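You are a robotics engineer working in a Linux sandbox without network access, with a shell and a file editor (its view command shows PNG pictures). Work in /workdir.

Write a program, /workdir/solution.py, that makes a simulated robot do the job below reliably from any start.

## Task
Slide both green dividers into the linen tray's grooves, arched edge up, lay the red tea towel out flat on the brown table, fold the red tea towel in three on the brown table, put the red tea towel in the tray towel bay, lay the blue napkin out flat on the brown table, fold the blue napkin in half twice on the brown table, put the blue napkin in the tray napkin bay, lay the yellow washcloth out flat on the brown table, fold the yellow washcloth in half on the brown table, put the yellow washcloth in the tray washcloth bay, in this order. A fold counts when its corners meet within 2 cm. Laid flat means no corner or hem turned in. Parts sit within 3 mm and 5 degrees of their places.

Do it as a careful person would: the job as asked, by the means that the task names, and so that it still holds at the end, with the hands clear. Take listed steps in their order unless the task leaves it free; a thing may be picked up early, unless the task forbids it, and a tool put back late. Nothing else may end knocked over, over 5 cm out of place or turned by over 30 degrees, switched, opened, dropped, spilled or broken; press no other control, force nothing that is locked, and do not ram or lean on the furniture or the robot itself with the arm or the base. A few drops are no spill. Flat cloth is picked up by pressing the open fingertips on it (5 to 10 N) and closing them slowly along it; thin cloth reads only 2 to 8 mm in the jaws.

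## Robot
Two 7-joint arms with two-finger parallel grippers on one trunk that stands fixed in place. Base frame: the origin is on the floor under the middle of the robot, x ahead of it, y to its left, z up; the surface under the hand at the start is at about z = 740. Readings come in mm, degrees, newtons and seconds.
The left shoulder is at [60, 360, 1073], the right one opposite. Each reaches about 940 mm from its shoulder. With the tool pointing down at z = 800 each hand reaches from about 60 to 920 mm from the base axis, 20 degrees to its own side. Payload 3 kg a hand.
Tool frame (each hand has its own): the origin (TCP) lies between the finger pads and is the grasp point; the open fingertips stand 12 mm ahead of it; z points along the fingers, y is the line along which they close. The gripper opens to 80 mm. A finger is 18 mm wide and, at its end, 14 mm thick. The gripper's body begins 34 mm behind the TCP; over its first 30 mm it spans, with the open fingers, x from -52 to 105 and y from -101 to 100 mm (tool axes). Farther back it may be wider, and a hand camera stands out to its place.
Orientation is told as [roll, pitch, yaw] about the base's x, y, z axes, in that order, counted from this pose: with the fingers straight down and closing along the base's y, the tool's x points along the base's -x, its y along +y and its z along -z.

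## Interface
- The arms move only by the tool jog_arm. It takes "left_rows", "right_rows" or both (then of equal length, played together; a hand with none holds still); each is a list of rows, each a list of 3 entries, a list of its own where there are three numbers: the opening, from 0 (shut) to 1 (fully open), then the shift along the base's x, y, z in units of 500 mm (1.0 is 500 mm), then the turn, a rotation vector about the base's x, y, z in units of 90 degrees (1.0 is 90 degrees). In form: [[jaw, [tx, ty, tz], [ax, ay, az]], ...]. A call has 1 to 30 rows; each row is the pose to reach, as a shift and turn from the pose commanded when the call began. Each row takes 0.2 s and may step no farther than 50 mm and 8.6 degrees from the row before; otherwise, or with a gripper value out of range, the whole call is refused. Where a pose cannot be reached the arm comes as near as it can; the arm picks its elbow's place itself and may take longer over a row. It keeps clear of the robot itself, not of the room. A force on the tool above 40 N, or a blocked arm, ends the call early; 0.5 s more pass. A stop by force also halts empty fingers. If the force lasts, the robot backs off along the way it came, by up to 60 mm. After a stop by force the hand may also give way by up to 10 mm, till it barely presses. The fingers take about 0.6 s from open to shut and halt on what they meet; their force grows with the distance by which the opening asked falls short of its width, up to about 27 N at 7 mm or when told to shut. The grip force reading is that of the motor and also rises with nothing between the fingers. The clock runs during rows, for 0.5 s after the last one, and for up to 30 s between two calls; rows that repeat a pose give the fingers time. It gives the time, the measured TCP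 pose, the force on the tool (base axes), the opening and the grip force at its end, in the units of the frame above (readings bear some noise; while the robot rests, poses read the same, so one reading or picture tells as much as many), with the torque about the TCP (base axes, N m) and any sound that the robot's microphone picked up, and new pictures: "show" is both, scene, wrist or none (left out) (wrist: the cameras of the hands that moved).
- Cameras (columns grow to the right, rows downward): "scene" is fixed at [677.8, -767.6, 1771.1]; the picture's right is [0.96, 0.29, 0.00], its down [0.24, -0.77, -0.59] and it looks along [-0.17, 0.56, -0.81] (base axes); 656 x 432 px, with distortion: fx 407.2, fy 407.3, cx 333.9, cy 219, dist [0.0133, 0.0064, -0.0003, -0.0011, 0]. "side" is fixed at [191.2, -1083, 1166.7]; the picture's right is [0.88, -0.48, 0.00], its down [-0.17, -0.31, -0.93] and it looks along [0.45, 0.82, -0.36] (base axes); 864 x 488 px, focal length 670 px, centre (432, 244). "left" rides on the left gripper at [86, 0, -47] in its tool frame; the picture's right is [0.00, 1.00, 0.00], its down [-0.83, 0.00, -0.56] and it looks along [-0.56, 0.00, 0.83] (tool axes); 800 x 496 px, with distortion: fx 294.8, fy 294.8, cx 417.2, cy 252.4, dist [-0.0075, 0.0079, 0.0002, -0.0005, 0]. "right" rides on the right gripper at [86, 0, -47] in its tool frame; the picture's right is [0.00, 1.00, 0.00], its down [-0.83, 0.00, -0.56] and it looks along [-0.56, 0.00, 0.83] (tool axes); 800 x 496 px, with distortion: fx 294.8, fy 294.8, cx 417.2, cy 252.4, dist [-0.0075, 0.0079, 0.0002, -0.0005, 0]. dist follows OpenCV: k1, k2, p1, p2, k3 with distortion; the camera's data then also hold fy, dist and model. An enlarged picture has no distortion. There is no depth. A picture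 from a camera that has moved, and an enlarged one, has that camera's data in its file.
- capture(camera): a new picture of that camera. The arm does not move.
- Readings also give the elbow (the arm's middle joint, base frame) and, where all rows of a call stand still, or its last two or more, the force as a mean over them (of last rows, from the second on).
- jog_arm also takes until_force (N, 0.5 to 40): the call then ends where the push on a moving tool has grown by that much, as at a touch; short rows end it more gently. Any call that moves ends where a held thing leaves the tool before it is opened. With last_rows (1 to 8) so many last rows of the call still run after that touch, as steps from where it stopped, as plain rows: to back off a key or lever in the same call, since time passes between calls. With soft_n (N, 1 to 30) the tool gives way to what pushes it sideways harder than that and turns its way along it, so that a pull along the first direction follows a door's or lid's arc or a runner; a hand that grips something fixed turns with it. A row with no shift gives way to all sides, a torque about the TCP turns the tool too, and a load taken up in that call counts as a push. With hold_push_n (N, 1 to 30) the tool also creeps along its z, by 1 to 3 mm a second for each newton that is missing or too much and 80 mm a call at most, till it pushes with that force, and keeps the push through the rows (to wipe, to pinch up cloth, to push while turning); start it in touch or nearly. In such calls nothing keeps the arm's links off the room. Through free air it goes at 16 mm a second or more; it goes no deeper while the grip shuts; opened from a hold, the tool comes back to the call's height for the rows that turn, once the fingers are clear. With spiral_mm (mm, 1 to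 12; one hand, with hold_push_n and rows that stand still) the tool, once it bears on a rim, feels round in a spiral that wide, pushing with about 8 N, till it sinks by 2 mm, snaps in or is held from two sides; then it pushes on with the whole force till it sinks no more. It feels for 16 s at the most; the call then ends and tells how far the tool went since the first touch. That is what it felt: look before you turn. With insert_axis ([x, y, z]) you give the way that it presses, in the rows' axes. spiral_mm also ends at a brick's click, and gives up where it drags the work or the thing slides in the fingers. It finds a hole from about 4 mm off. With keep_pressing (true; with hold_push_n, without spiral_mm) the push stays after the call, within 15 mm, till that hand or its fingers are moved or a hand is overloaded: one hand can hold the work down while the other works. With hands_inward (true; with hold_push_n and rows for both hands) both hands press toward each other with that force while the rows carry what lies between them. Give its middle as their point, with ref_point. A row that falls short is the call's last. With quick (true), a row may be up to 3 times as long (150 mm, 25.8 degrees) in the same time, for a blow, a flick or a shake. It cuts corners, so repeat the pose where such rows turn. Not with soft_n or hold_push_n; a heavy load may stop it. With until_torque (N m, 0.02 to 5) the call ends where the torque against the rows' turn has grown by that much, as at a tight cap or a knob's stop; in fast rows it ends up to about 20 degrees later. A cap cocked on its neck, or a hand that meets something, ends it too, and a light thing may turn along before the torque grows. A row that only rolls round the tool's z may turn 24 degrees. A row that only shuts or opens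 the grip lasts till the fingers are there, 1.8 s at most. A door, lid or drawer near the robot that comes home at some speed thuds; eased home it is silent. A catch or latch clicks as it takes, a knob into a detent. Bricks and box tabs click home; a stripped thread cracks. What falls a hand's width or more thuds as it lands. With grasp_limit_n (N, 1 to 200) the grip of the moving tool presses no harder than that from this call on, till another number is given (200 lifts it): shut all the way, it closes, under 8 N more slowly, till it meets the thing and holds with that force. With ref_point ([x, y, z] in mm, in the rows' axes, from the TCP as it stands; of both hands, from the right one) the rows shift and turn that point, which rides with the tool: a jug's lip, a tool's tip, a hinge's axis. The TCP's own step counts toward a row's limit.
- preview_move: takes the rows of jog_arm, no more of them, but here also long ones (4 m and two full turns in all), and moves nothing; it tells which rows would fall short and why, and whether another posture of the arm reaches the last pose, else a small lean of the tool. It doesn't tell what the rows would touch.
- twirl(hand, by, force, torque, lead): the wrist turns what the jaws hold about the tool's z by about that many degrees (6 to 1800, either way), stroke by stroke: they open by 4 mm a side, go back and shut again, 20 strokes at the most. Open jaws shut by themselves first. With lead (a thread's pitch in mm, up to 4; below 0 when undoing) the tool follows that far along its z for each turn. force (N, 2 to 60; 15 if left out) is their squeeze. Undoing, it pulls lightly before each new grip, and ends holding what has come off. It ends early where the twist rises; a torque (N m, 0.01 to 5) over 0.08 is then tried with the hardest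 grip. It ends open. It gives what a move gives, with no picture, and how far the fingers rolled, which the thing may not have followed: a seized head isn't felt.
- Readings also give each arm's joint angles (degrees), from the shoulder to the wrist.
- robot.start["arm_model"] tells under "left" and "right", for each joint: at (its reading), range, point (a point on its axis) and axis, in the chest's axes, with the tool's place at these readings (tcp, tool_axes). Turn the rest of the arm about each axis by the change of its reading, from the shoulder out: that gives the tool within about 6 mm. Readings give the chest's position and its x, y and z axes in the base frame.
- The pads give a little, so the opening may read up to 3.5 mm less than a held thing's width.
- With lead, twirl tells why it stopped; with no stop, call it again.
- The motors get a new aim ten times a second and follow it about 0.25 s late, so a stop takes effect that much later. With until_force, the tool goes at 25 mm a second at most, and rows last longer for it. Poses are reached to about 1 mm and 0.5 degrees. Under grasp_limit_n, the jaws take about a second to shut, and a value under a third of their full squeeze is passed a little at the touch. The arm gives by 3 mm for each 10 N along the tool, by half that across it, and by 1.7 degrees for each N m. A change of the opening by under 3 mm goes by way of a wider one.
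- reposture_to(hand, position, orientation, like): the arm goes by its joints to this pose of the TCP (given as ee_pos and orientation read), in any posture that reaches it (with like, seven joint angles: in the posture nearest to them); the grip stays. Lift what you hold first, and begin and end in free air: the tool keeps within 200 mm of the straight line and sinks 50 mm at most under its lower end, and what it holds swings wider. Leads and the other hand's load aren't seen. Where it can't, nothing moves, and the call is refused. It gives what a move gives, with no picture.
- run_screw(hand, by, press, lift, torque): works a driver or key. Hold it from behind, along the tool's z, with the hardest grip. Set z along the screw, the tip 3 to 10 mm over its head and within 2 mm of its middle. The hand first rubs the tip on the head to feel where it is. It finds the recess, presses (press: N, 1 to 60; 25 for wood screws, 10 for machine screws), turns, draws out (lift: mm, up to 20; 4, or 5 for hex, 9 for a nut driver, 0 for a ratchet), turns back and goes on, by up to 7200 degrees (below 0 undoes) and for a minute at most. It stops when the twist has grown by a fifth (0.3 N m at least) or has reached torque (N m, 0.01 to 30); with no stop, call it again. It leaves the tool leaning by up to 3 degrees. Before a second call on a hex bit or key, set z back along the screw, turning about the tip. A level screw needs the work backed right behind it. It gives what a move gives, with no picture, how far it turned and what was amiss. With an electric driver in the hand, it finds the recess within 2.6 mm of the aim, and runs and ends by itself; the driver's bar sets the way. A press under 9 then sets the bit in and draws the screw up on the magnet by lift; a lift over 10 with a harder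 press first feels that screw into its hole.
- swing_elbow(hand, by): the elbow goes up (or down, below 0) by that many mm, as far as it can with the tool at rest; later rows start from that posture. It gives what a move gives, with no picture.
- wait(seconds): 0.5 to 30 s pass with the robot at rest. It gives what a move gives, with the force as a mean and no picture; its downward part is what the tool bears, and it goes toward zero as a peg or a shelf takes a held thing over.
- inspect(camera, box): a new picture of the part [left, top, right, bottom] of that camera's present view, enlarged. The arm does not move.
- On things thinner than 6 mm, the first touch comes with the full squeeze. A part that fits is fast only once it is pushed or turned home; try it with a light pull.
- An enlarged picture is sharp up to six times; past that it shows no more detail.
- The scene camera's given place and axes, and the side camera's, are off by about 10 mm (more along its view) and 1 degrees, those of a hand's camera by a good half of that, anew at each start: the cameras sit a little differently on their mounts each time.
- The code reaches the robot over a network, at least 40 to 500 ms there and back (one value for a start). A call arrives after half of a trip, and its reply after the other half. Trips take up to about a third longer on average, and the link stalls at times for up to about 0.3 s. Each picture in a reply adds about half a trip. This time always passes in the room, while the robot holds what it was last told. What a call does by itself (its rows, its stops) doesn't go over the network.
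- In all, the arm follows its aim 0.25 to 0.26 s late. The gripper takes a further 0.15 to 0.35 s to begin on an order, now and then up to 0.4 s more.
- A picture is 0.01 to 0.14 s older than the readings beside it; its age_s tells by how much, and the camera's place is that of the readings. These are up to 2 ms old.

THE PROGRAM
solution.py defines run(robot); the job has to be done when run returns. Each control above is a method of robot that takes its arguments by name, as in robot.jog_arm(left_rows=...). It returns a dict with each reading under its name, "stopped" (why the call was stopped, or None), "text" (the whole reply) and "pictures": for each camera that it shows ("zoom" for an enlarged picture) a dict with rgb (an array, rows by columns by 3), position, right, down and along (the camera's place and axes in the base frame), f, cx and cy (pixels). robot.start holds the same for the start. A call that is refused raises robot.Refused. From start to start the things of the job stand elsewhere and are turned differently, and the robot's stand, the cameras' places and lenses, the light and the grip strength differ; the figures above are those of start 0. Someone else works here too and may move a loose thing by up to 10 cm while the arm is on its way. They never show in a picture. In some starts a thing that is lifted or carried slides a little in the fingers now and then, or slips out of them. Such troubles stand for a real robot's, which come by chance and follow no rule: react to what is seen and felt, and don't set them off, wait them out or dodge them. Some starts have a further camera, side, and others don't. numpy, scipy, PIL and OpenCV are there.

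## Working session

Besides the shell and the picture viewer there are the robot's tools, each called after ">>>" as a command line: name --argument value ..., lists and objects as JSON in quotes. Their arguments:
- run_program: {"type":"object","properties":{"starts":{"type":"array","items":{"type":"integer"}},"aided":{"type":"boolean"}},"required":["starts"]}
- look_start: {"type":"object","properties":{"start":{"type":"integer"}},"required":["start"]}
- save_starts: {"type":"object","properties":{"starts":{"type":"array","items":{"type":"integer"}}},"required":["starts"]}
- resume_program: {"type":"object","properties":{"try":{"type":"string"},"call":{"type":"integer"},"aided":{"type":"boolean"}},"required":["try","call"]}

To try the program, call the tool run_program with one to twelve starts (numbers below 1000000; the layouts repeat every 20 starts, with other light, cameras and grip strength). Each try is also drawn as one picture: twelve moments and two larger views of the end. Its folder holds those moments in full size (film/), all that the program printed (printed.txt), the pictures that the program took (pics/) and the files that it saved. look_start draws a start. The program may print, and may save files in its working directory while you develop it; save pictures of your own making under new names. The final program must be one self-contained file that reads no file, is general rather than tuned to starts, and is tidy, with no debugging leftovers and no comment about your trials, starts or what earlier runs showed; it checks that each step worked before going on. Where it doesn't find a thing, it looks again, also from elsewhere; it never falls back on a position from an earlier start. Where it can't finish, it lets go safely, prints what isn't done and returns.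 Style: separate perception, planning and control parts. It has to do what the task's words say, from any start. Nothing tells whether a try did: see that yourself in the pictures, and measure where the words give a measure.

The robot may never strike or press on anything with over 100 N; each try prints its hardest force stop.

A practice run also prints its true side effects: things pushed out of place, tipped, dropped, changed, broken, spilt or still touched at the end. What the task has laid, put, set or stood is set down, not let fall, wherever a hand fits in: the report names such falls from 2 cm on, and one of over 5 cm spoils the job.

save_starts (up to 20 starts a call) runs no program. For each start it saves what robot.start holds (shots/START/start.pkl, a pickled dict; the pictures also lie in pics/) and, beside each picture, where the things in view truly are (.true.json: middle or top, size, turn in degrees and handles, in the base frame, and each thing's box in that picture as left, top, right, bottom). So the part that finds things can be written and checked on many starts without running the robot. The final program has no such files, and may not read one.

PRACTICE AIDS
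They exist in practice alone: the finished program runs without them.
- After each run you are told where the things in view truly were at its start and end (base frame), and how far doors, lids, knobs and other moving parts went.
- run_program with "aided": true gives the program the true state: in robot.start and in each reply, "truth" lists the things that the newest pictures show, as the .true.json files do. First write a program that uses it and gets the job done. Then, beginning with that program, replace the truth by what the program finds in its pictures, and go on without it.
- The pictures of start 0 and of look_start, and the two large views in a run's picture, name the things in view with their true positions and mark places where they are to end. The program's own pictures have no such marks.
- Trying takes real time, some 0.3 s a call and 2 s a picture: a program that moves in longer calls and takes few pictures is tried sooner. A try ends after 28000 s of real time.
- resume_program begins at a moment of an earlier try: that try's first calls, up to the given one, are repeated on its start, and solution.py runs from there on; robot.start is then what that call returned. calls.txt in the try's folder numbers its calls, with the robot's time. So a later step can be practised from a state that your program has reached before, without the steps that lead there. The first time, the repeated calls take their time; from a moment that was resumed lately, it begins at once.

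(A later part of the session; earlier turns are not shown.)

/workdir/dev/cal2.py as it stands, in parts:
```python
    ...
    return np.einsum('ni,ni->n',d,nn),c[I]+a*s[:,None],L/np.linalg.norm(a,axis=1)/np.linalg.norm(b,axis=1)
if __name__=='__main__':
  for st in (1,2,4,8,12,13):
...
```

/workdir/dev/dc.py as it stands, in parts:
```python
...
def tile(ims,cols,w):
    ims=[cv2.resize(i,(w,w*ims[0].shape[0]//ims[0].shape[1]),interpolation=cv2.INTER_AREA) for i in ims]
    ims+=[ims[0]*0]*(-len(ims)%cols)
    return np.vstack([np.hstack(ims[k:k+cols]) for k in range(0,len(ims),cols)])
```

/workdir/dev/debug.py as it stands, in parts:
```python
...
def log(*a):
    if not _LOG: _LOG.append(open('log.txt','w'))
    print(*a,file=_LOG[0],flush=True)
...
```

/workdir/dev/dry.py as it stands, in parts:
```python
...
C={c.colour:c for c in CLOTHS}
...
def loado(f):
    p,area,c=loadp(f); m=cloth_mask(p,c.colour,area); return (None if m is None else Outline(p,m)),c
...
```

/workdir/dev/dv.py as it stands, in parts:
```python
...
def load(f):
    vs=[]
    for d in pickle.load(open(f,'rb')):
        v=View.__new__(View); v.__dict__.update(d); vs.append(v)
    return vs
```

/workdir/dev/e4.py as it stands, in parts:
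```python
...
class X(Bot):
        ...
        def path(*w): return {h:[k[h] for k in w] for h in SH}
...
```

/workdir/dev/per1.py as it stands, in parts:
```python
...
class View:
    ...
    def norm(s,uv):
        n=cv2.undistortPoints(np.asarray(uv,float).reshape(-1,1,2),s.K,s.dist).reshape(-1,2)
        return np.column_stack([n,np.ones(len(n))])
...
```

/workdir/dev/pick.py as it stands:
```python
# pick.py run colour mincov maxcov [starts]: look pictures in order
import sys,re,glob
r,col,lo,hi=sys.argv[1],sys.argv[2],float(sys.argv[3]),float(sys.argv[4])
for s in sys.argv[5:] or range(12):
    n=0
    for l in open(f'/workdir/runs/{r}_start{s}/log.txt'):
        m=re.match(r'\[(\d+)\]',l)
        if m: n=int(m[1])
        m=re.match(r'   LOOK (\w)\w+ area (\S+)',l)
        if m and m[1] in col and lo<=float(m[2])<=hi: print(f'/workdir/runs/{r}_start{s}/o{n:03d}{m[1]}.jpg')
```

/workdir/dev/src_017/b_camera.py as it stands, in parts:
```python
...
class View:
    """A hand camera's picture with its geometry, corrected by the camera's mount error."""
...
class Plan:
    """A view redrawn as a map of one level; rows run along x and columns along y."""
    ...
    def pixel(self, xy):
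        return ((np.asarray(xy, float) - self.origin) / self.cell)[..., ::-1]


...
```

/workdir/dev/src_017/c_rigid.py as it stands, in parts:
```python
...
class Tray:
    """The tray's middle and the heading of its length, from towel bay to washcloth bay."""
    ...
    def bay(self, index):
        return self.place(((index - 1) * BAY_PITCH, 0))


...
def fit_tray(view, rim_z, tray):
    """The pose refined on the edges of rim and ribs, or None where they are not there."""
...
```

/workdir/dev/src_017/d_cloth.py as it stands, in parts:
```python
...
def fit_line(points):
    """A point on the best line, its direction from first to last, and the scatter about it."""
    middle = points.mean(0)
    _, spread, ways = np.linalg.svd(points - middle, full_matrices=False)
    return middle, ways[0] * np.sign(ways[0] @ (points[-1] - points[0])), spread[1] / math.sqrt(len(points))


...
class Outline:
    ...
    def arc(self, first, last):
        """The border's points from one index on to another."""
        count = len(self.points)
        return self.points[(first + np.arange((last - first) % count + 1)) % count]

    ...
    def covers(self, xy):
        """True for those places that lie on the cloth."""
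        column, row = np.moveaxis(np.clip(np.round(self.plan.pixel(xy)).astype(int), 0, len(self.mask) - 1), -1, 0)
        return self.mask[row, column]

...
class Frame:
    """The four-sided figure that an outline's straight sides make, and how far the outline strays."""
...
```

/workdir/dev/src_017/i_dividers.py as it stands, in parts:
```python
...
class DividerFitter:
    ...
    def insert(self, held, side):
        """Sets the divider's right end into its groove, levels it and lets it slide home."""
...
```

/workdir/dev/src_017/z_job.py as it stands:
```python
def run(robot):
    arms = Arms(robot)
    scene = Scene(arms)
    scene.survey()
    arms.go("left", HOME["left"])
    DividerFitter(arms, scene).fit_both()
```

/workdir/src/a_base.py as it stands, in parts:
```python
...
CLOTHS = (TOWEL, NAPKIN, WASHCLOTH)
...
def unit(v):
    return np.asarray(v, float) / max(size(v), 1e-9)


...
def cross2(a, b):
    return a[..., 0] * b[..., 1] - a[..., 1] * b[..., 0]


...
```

```bash
cd /workdir; for s in 0 1 2 3 4 5; do echo == $s; grep -E "NOTE|Trace|Error|REFUSED" runs/018_start$s/log.txt | grep -v "can_move True" | cut -c1-260; done; grep -E "carry" runs/018_start1/log.txt | cut -c1-330
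```

```text
== 0
NOTE 0 True 31
NOTE 1 True 28
NOTE 2 True 32
NOTE 3 True 28
== 1
NOTE 0 True 30
NOTE 1 True 28
NOTE 2 True 29
NOTE 3 True 28
== 2
NOTE 0 True 33
NOTE 1 True 35
NOTE 2 True 31
   REFUSED reposture_to it found no way there; nothing moved
NOTE nofly right [ 400. -380. 1050.]
NOTE FAILED clear_for None [(array([ 388.6, -457.8, 1024.8]), array([-11.4, -77.8, -25.2]))]
NOTE 3 True 32
== 3
NOTE 0 True 35
NOTE 1 True 36
NOTE 2 True 32
   REFUSED reposture_to it found no way there; nothing moved
NOTE nofly right [ 400. -380. 1050.]
NOTE FAILED clear_for None [(array([ 383.4, -411.1, 1035.1]), array([-16.6, -31.1, -14.9]))]
NOTE 3 True 32
== 4
NOTE 0 True 32
NOTE 1 True 28
NOTE 2 True 37
NOTE 3 True 34
== 5
NOTE 0 True 28
NOTE 1 True 28
NOTE 2 True 34
NOTE 3 True 31
[9] carry<spread t=26.6  l:[401.2,348.7,1122.8][0.3,0.1,-90.0] F[ 0.5  0.6 -0.5] w0.0 J[1,-40,1,148,1,72,-89] E[-78,359,1366] r:[402.6,75.0,1120.8][-0.2,0.0,89.9] F[ 0.1  0.4 -1. ] w0.0 J[42,-1,10,112,0,69,-38] E[107,-298,1391]
[10] carry<spread t=32.4  l:[605.6,348.2,826.8][-0.4,-0.2,-89.7] F[-0.1 -0.5 -0.2] w0.0 J[0,23,1,128,0,29,-88] E[259,361,1334] r:[603.5,75.9,828.4][0.3,-0.2,89.9] F[-0.2 -0.2 -0.6] w0.0 J[34,44,5,91,-4,46,-49] E[288,-197,1246]
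[21] carry<drape t=63.1  l:[632.4,212.8,945.9][-0.1,0.1,-179.7] F[0.4 0.4 0.6] w0.0 J[16,16,-1,117,0,47,-166] E[221,315,1356] r:[361.7,211.8,944.1][0.0,0.0,0.3] F[ 0.6 -0.4 -0.5] w0.0 J[61,25,2,104,-1,51,62] E[158,-180,1324]
[22] carry<drape t=65.4  l:[607.5,117.8,965.7][-0.1,0.0,179.8] F[-0.1  0.5  0.1] w0.0 J[16,16,9,114,-3,50,-154] E[216,306,1359] r:[334.5,119.1,966.2][0.1,-0.1,-0.2] F[ 0.4  0.1 -0.2] w0.0 J[59,8,2,125,0,47,61] E[125,-254,1375]
[23] carry<drape t=68.8  l:[608.4,321.4,831.0][0.1,-0.1,179.7] F[0.1 0.1 0.3] w0.0 J[1,23,2,127,-2,30,-175] E[259,355,1331] r:[336.4,320.2,832.5][-0.1,0.0,0.3] F[0.4 1.2 0.9] w0.0 J[67,50,1,79,-1,52,68] E[176,-86,1214]
[34] carry<drape t=99.4  l:[471.8,335.3,883.6][-0.1,-11.9,-89.8] F[ 0.1  1.2 -1.1] w0.0 J[-1,-2,3,153,24,30,-109] E[133,361,1391] r:[473.0,204.0,883.3][0.0,-12.0,89.9] F[-0.2  0.2 -0.1] w0.0 J[50,35,3,100,10,36,-45] E[216,-164,1287]
[35] carry<drape t=103.6  l:[213.7,65.7,896.0][-3.6,-5.1,-89.5] F[-0.2  0.1  0.3] w0.0 J[28,-21,40,168,38,31,-57] E[-16,340,1391] r:[212.1,-68.9,895.9][3.7,-4.6,89.6] F[0.1 0.7 0.9] w0.0 J[56,-18,8,170,17,27,-42] E[38,-374,1398]
[36] carry<drape t=108.3  l:[443.7,63.9,835.1][-0.1,-11.8,-90.2] F[-0.1  0.  -0.4] w0.0 J[-1,18,35,145,0,14,-58] E[219,314,1354] r:[442.6,-64.9,834.0][0.1,-12.1,90.2] F[-0.1  0.6 -0.2] w0.0 J[46,15,-6,143,37,18,-85] E[179,-254,1355]
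[47] carry<lay_in t=135.0  r:[391.6,-0.6,1052.4][-0.2,-0.2,89.9] F[0.2 0.3 0.5] w0.1 J[41,-9,6,132,1,57,-43] E[80,-333,1398]
[48] carry<lay_in t=138.2  r:[574.4,-255.9,1052.7][-0.3,0.2,0.1] F[-1.  -0.3  0. ] w0.1 J[19,-3,-8,124,-1,58,12] E[127,-347,1391]
[49] carry<lay_in t=143.3  r:[575.9,-485.8,847.2][0.4,0.1,0.2] F[0.1 0.2 0.3] w0.1 J[5,20,-18,131,12,31,-23] E[243,-371,1344]
```

```bash
cd /workdir; cat /tmp/c1.py; ls runs/017_start*/bay_*.pkl runs/015_start*/bay_*.pkl runs/013_start*/bay_*.pkl | wc -l; cat dev/sheet.py
```

```text
import sys; sys.path.insert(0,'/workdir/dev'); sys.path.insert(0,'/workdir')
from dry import *
import subprocess,glob
fs=subprocess.run('python3 dev/pick.py 017 rby 0.94 1.2; python3 dev/pick.py 015 rby 0.94 1.2',shell=True,capture_output=True,text=True).stdout.split()
items=[]
for f in fs:
    o=loado(f[:-9]+'p'+f[-8:-5]+'.pkl'); o=o[0] if isinstance(o,tuple) else o; F=Frame(o)
    for c,cut in zip(F.corners,F.cut):
        u,v=o.plan.pixel(c+unit(o.centre-c)*14)
        im=cv2.getRectSubPix(o.plan.rgb[:,:,::-1].copy(),(56,56),(float(u),float(v)))
        items.append((cut,cv2.resize(im,(140,140),interpolation=cv2.INTER_CUBIC)))
items.sort(key=lambda t:t[0]); print(np.histogram([c for c,_ in items],np.arange(0,24,1))[0])
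sel=[t for t in items if 3.5<t[0]<16]; sel=sel[::max(1,len(sel)//90)][:112]
ims=[]
for c,im in sel: cv2.putText(im,'%.1f'%c,(2,14),0,0.5,(255,255,255),1); ims.append(im)
while len(ims)%14: ims.append(ims[0]*0)
cv2.imwrite('v/a.png',np.vstack([np.hstack(ims[i:i+14]) for i in range(0,len(ims),14)]))
39
import sys,glob,cv2,numpy as np,os
# sheet.py out cols width patterns...
out,cols,w=sys.argv[1],int(sys.argv[2]),int(sys.argv[3]); fs=[f for p in sys.argv[4:] for f in sorted(glob.glob(p))]
ims=[]
for f in fs:
    im=cv2.imread(f); im=cv2.resize(im,(w,int(im.shape[0]*w/im.shape[1])),interpolation=cv2.INTER_AREA)
    lab=os.path.basename(os.path.dirname(f)).split('start')[-1]+' '+os.path.basename(f)[:-4]
    cv2.putText(im,lab,(3,14),0,0.45,(0,0,0),3); cv2.putText(im,lab,(3,14),0,0.45,(255,255,255),1); ims.append(im)
H=max(i.shape[0] for i in ims); ims=[np.pad(i,((0,H-i.shape[0]),(0,0),(0,0))) for i in ims]
while len(ims)%cols: ims.append(ims[0]*0)
cv2.imwrite(out,np.vstack([np.hstack(ims[i:i+cols]) for i in range(0,len(ims),cols)])); print(len(fs))
```

```bash
cd /workdir; sed -i "s#^import subprocess,glob#import subprocess,glob; os.chdir('/workdir')#" /tmp/c1.py; time python3 /tmp/c1.py
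```

```text
[65 24 27 23 20 22 12 11  4  3  3  2  1  4  2  1  5  0  1  2  2  0  0]
real	0m16.894s
user	0m16.408s
sys	0m0.346s
```

View /workdir/v/a.png

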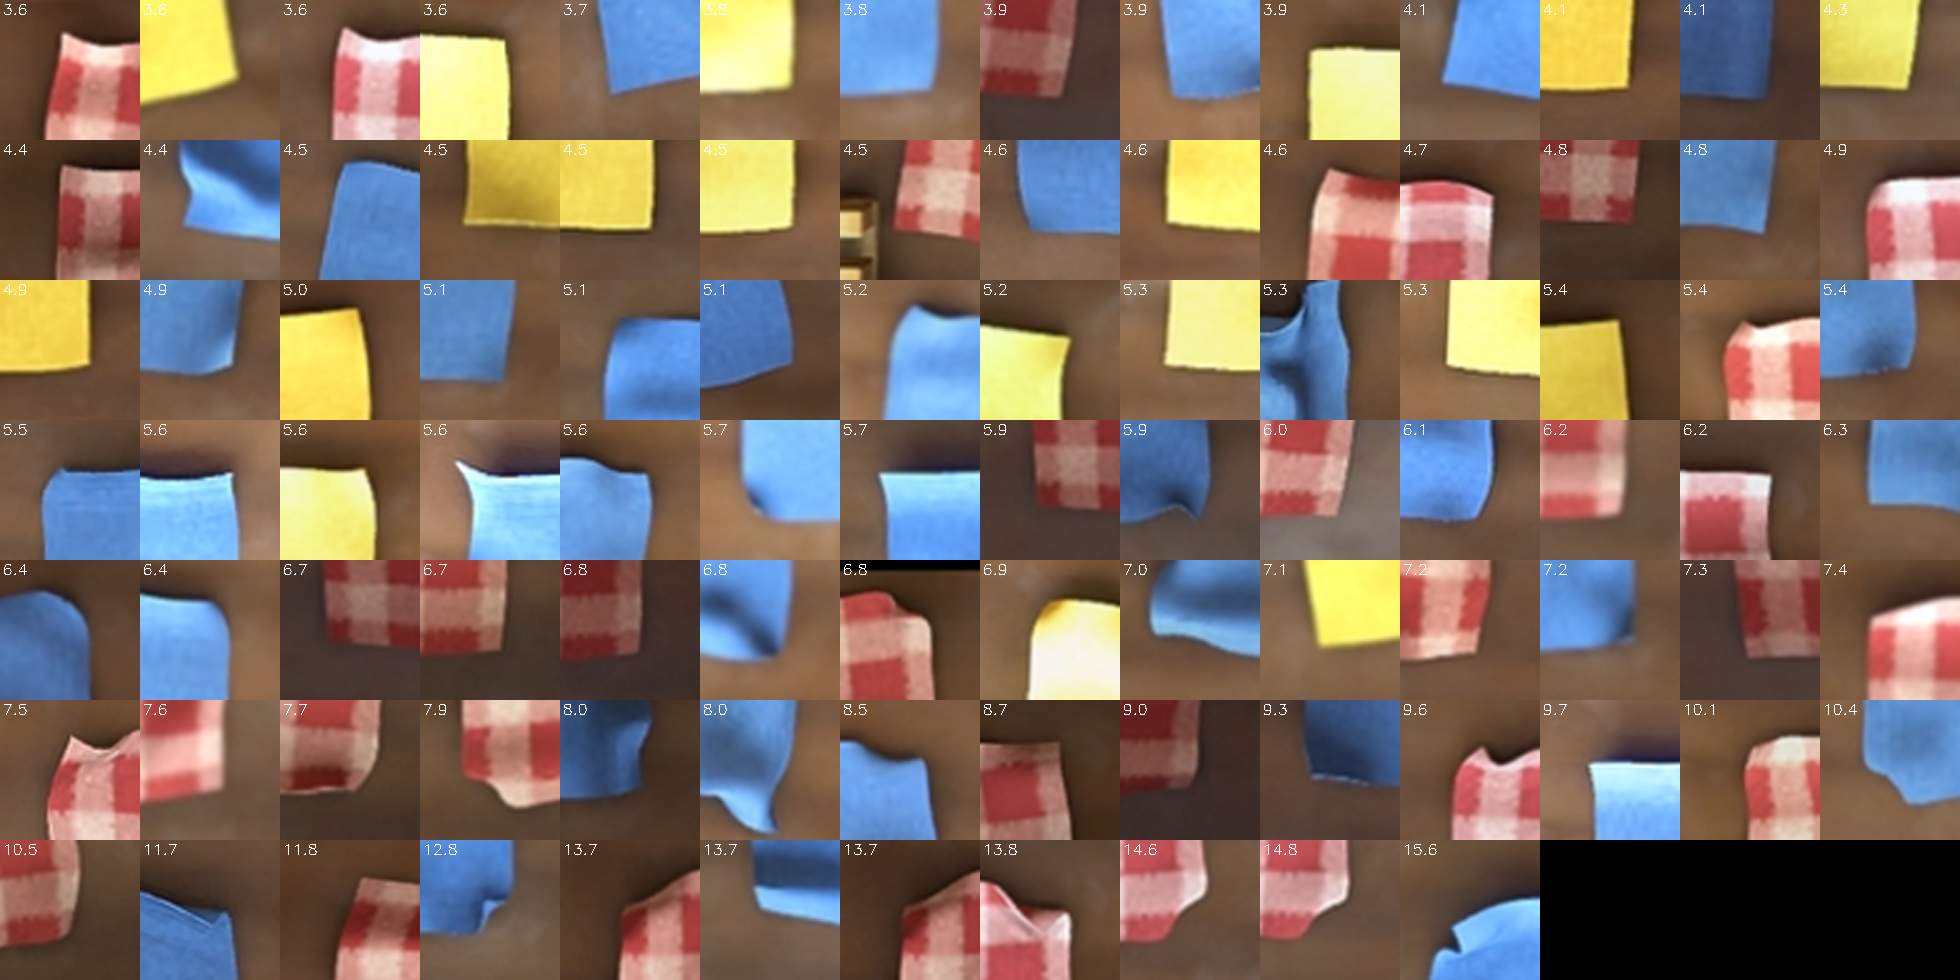

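```bash
cd /workdir; cat > /tmp/c1.py <<'EOF'
import sys; sys.path.insert(0,'/workdir/dev'); sys.path.insert(0,'/workdir')
from dry import *
import subprocess,glob; os.chdir('/workdir')
fs=subprocess.run('python3 dev/pick.py 017 rby 0.93 1.2; python3 dev/pick.py 015 rby 0.93 1.2; python3 dev/pick.py 013 rby 0.93 1.2',shell=True,capture_output=True,text=True).stdout.split()
items=[]
def local(o,c):
    i=int(np.argmin(np.linalg.norm(o.points-c,axis=1)))
    (a,u,_),(b,v,_)=fit_line(o.arc(i-55,i-14)),fit_line(o.arc(i+14,i+55))
    m=a+u*cross2(b-a,v)/max(cross2(u,v),.1)
    return np.linalg.norm(o.points-m,axis=1).min()*(not o.covers(m))
for f in fs:
    try: o=loado(f[:-9]+'p'+f[-8:-5]+'.pkl')[0]; F=Frame(o)
    except Exception as e: continue
    for c,cut in zip(F.corners,F.cut):
        u,v=o.plan.pixel(c+unit(o.centre-c)*14)
        im=cv2.getRectSubPix(o.plan.rgb[:,:,::-1].copy(),(60,60),(float(u),float(v)))
        items.append((local(o,c),cut,cv2.resize(im,(140,140),interpolation=cv2.INTER_CUBIC)))
items.sort(key=lambda t:t[0]); print(np.histogram([c[0] for c in items],np.arange(0,24,1))[0])
sel=[t for t in items if (t[0]>4 or t[1]>8) and t[1]<17][:112]
ims=[]
for c,g,im in sel: cv2.putText(im,'%.1f g%.1f'%(c,g),(2,14),0,0.5,(255,255,255),1); ims.append(im)
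while len(ims)%14: ims.append(ims[0]*0)
cv2.imwrite('v/a.png',np.vstack([np.hstack(ims[i:i+14]) for i in range(0,len(ims),14)]))
EOF
python3 /tmp/c1.py
```

```text
[112  69  80  52  42  18  22  15   9   5   3   4   5   4   1   1   1   0   1   0   0   0   0]
```

View /workdir/v/a.png

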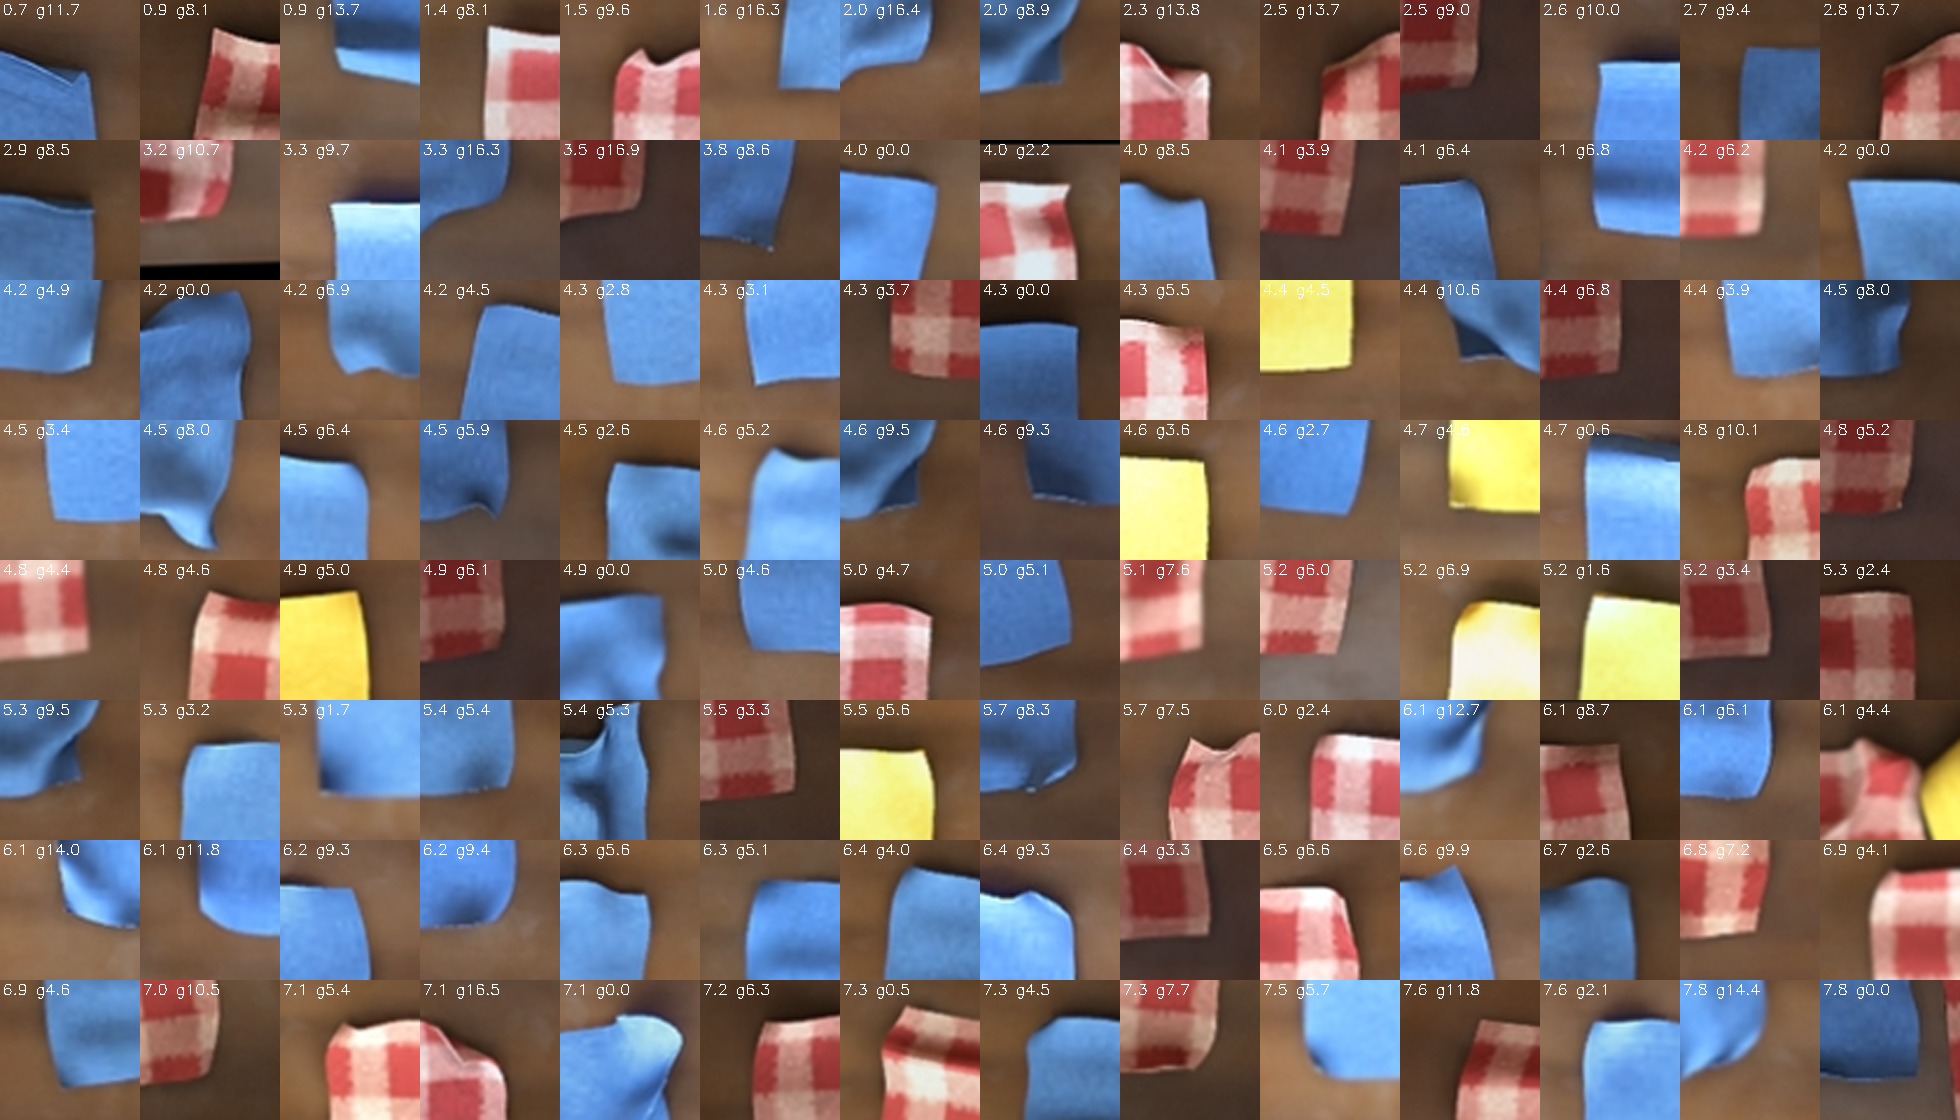

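```bash
cd /workdir; cat > /tmp/b1.py <<'EOF'
import sys; sys.path.insert(0,'/workdir/dev'); sys.path.insert(0,'/workdir')
from dry import *
os.chdir('/workdir')
def loadb(f):
    d,m,a=pickle.load(open(f,'rb')); v=View.__new__(View); v.__dict__.update(d); return v,Tray(m,a),C[f.split('_')[-1][:-4]]
if __name__=='__main__':
  ims=[]
  for f in sorted(glob.glob('runs/01[357]_start*/bay_*.pkl'),key=lambda f:f[-8:]):
    v,t,c=loadb(f); b=t.bay(CLOTHS.index(c)); p=Plan(v,b,190,753)
    tone=np.log(cv2.GaussianBlur(p.rgb.astype(np.float32),(0,0),.8)+4); loc=(p.xy-t.middle)@np.array([t.along,t.across]).T
    u,w=tone[...,0]-tone[...,1],tone[...,1]-tone[...,2]
    q=Plan(v,b,190,785); tq=np.log(q.rgb.astype(np.float32)+4); rim=(abs(abs(loc[...,1])-151)<3)&(abs(loc[...,0])<285)&q.seen
    r=np.median(tq[rim],0); mid=np.linalg.norm(p.xy-b,axis=2)<30
    print(f[5:],np.exp(r).round(),'rim u,v %.2f %.2f'%(r[0]-r[1],r[1]-r[2]),'cloth',np.median(p.rgb[mid],0),'%.2f %.2f'%(np.median(u[mid]),np.median(w[mid])),p.seen.mean().round(2),fit_tray(v,785,t) is not None)
    ims.append(p.rgb[60:320,20:360,::-1])
  cv2.imwrite('v/a.png',tile(ims,7,270))
EOF
python3 /tmp/b1.py
```

```text
015_start0/bay_red.pkl [205. 163.  97.] rim u,v 0.23 0.52 cloth [173.  108.   89.5] 0.46 0.15 0.72 True
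017_start0/bay_red.pkl [218. 173. 103.] rim u,v 0.23 0.52 cloth [183. 115.  99.] 0.44 0.12 0.72 True
017_start4/bay_red.pkl [198. 155.  87.] rim u,v 0.24 0.58 cloth [181. 120. 100.] 0.44 0.15 0.72 True
017_start2/bay_red.pkl [221. 161.  95.] rim u,v 0.32 0.53 cloth [201. 116. 101.] 0.52 0.11 0.69 True
017_start11/bay_red.pkl [213. 158.  84.] rim u,v 0.30 0.63 cloth [204. 131. 107.] 0.43 0.17 0.73 True
013_start8/bay_red.pkl [183. 138.  83.] rim u,v 0.28 0.51 cloth [172. 102.  86.] 0.49 0.12 0.72 True
015_start2/bay_red.pkl [218. 159.  93.] rim u,v 0.32 0.54 cloth [183. 106.  87.] 0.53 0.17 0.69 False
015_start1/bay_red.pkl [189. 151.  93.] rim u,v 0.22 0.48 cloth [147.  91.  81.] 0.45 0.08 0.72 True
013_start2/bay_red.pkl [207. 151.  88.] rim u,v 0.32 0.54 cloth [209. 116. 102.] 0.51 0.09 0.69 True
015_start4/bay_red.pkl [194. 152.  85.] rim u,v 0.24 0.58 cloth [162. 102.  83.] 0.44 0.18 0.72 True
017_start3/bay_red.pkl [175. 139.  91.] rim u,v 0.23 0.42 cloth [185. 129. 121.] 0.35 0.06 0.71 True
015_start3/bay_red.pkl [174. 139.  88.] rim u,v 0.22 0.46 cloth [158. 104.  94.] 0.40 0.07 0.71 True
013_start0/bay_red.pkl [198. 155.  92.] rim u,v 0.24 0.52 cloth [199. 138. 123.] 0.36 0.09 0.72 True
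017_start10/bay_blue.pkl [209. 170. 107.] rim u,v 0.21 0.46 cloth [ 71. 109. 167.] -0.41 -0.41 0.72 True
015_start6/bay_blue.pkl [219. 175. 106.] rim u,v 0.22 0.50 cloth [ 71. 108. 167.] -0.41 -0.41 0.7 True
015_start8/bay_blue.pkl [180. 140.  85.] rim u,v 0.25 0.50 cloth [159. 123.  72.] 0.25 0.51 0.72 True
017_start0/bay_blue.pkl [202. 164. 101.] rim u,v 0.21 0.48 cloth [ 78. 122. 185.] -0.43 -0.39 0.72 True
017_start7/bay_blue.pkl [259. 246. 173.] rim u,v 0.05 0.35 cloth [111. 173. 248.] -0.42 -0.35 0.73 True
013_start7/bay_blue.pkl [258. 230. 159.] rim u,v 0.11 0.37 cloth [153. 211. 247.] -0.31 -0.16 0.73 True
017_start2/bay_blue.pkl [212. 159.  98.] rim u,v 0.29 0.48 cloth [ 64.  88. 130.] -0.31 -0.38 0.69 True
015_start7/bay_blue.pkl [259. 255. 181.] rim u,v 0.02 0.34 cloth [148. 211. 254.] -0.34 -0.18 0.73 True
015_start5/bay_blue.pkl [227. 179. 108.] rim u,v 0.24 0.51 cloth [ 64.  87. 117.] -0.31 -0.30 0.7 True
017_start6/bay_blue.pkl [214. 170. 103.] rim u,v 0.23 0.50 cloth [ 59.  91. 143.] -0.41 -0.43 0.7 True
015_start9/bay_blue.pkl [204. 155.  88.] rim u,v 0.27 0.57 cloth [ 65.  93. 134.] -0.34 -0.35 0.73 True
015_start10/bay_blue.pkl [220. 184. 120.] rim u,v 0.18 0.43 cloth [ 77. 124. 192.] -0.45 -0.42 0.72 True
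017_start8/bay_blue.pkl [188. 147.  89.] rim u,v 0.25 0.50 cloth [ 62.  90. 130.] -0.35 -0.36 0.72 True
013_start5/bay_blue.pkl [221. 174. 102.] rim u,v 0.24 0.53 cloth [100. 149. 208.] -0.38 -0.32 0.71 True
013_start1/bay_blue.pkl [189. 155. 102.] rim u,v 0.20 0.42 cloth [ 79. 128. 203.] -0.45 -0.45 0.72 True
017_start5/bay_blue.pkl [221. 172. 101.] rim u,v 0.25 0.53 cloth [ 70. 102. 143.] -0.36 -0.32 0.71 True
015_start11/bay_yellow.pkl [179. 134.  73.] rim u,v 0.29 0.61 cloth [194. 152.  46.] 0.24 1.15 0.72 True
015_start0/bay_yellow.pkl [179. 143.  86.] rim u,v 0.22 0.51 cloth [195. 163.  55.] 0.17 1.04 0.72 True
017_start10/bay_yellow.pkl [195. 158.  96.] rim u,v 0.21 0.50 cloth [234. 209.  80.] 0.11 0.93 0.72 True
013_start10/bay_yellow.pkl [203. 165. 101.] rim u,v 0.21 0.49 cloth [244. 218.  83.] 0.11 0.93 0.72 True
017_start7/bay_yellow.pkl [258. 225. 147.] rim u,v 0.14 0.43 cloth [255. 255. 166.] 0.00 0.42 0.73 True
017_start9/bay_yellow.pkl [208. 160.  90.] rim u,v 0.26 0.58 cloth [219. 179.  58.] 0.20 1.08 0.73 True
017_start11/bay_yellow.pkl [185. 139.  76.] rim u,v 0.29 0.60 cloth [237. 198.  66.] 0.18 1.06 0.73 True
015_start7/bay_yellow.pkl [259. 242. 159.] rim u,v 0.07 0.42 cloth [232. 202.  74.] 0.13 0.96 0.73 True
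015_start5/bay_yellow.pkl [201. 156.  91.] rim u,v 0.25 0.54 cloth [237. 200.  68.] 0.17 1.04 0.7 True
013_start11/bay_yellow.pkl [187. 140.  77.] rim u,v 0.29 0.60 cloth [192. 145.  80.] 0.27 0.57 0.73 True
```

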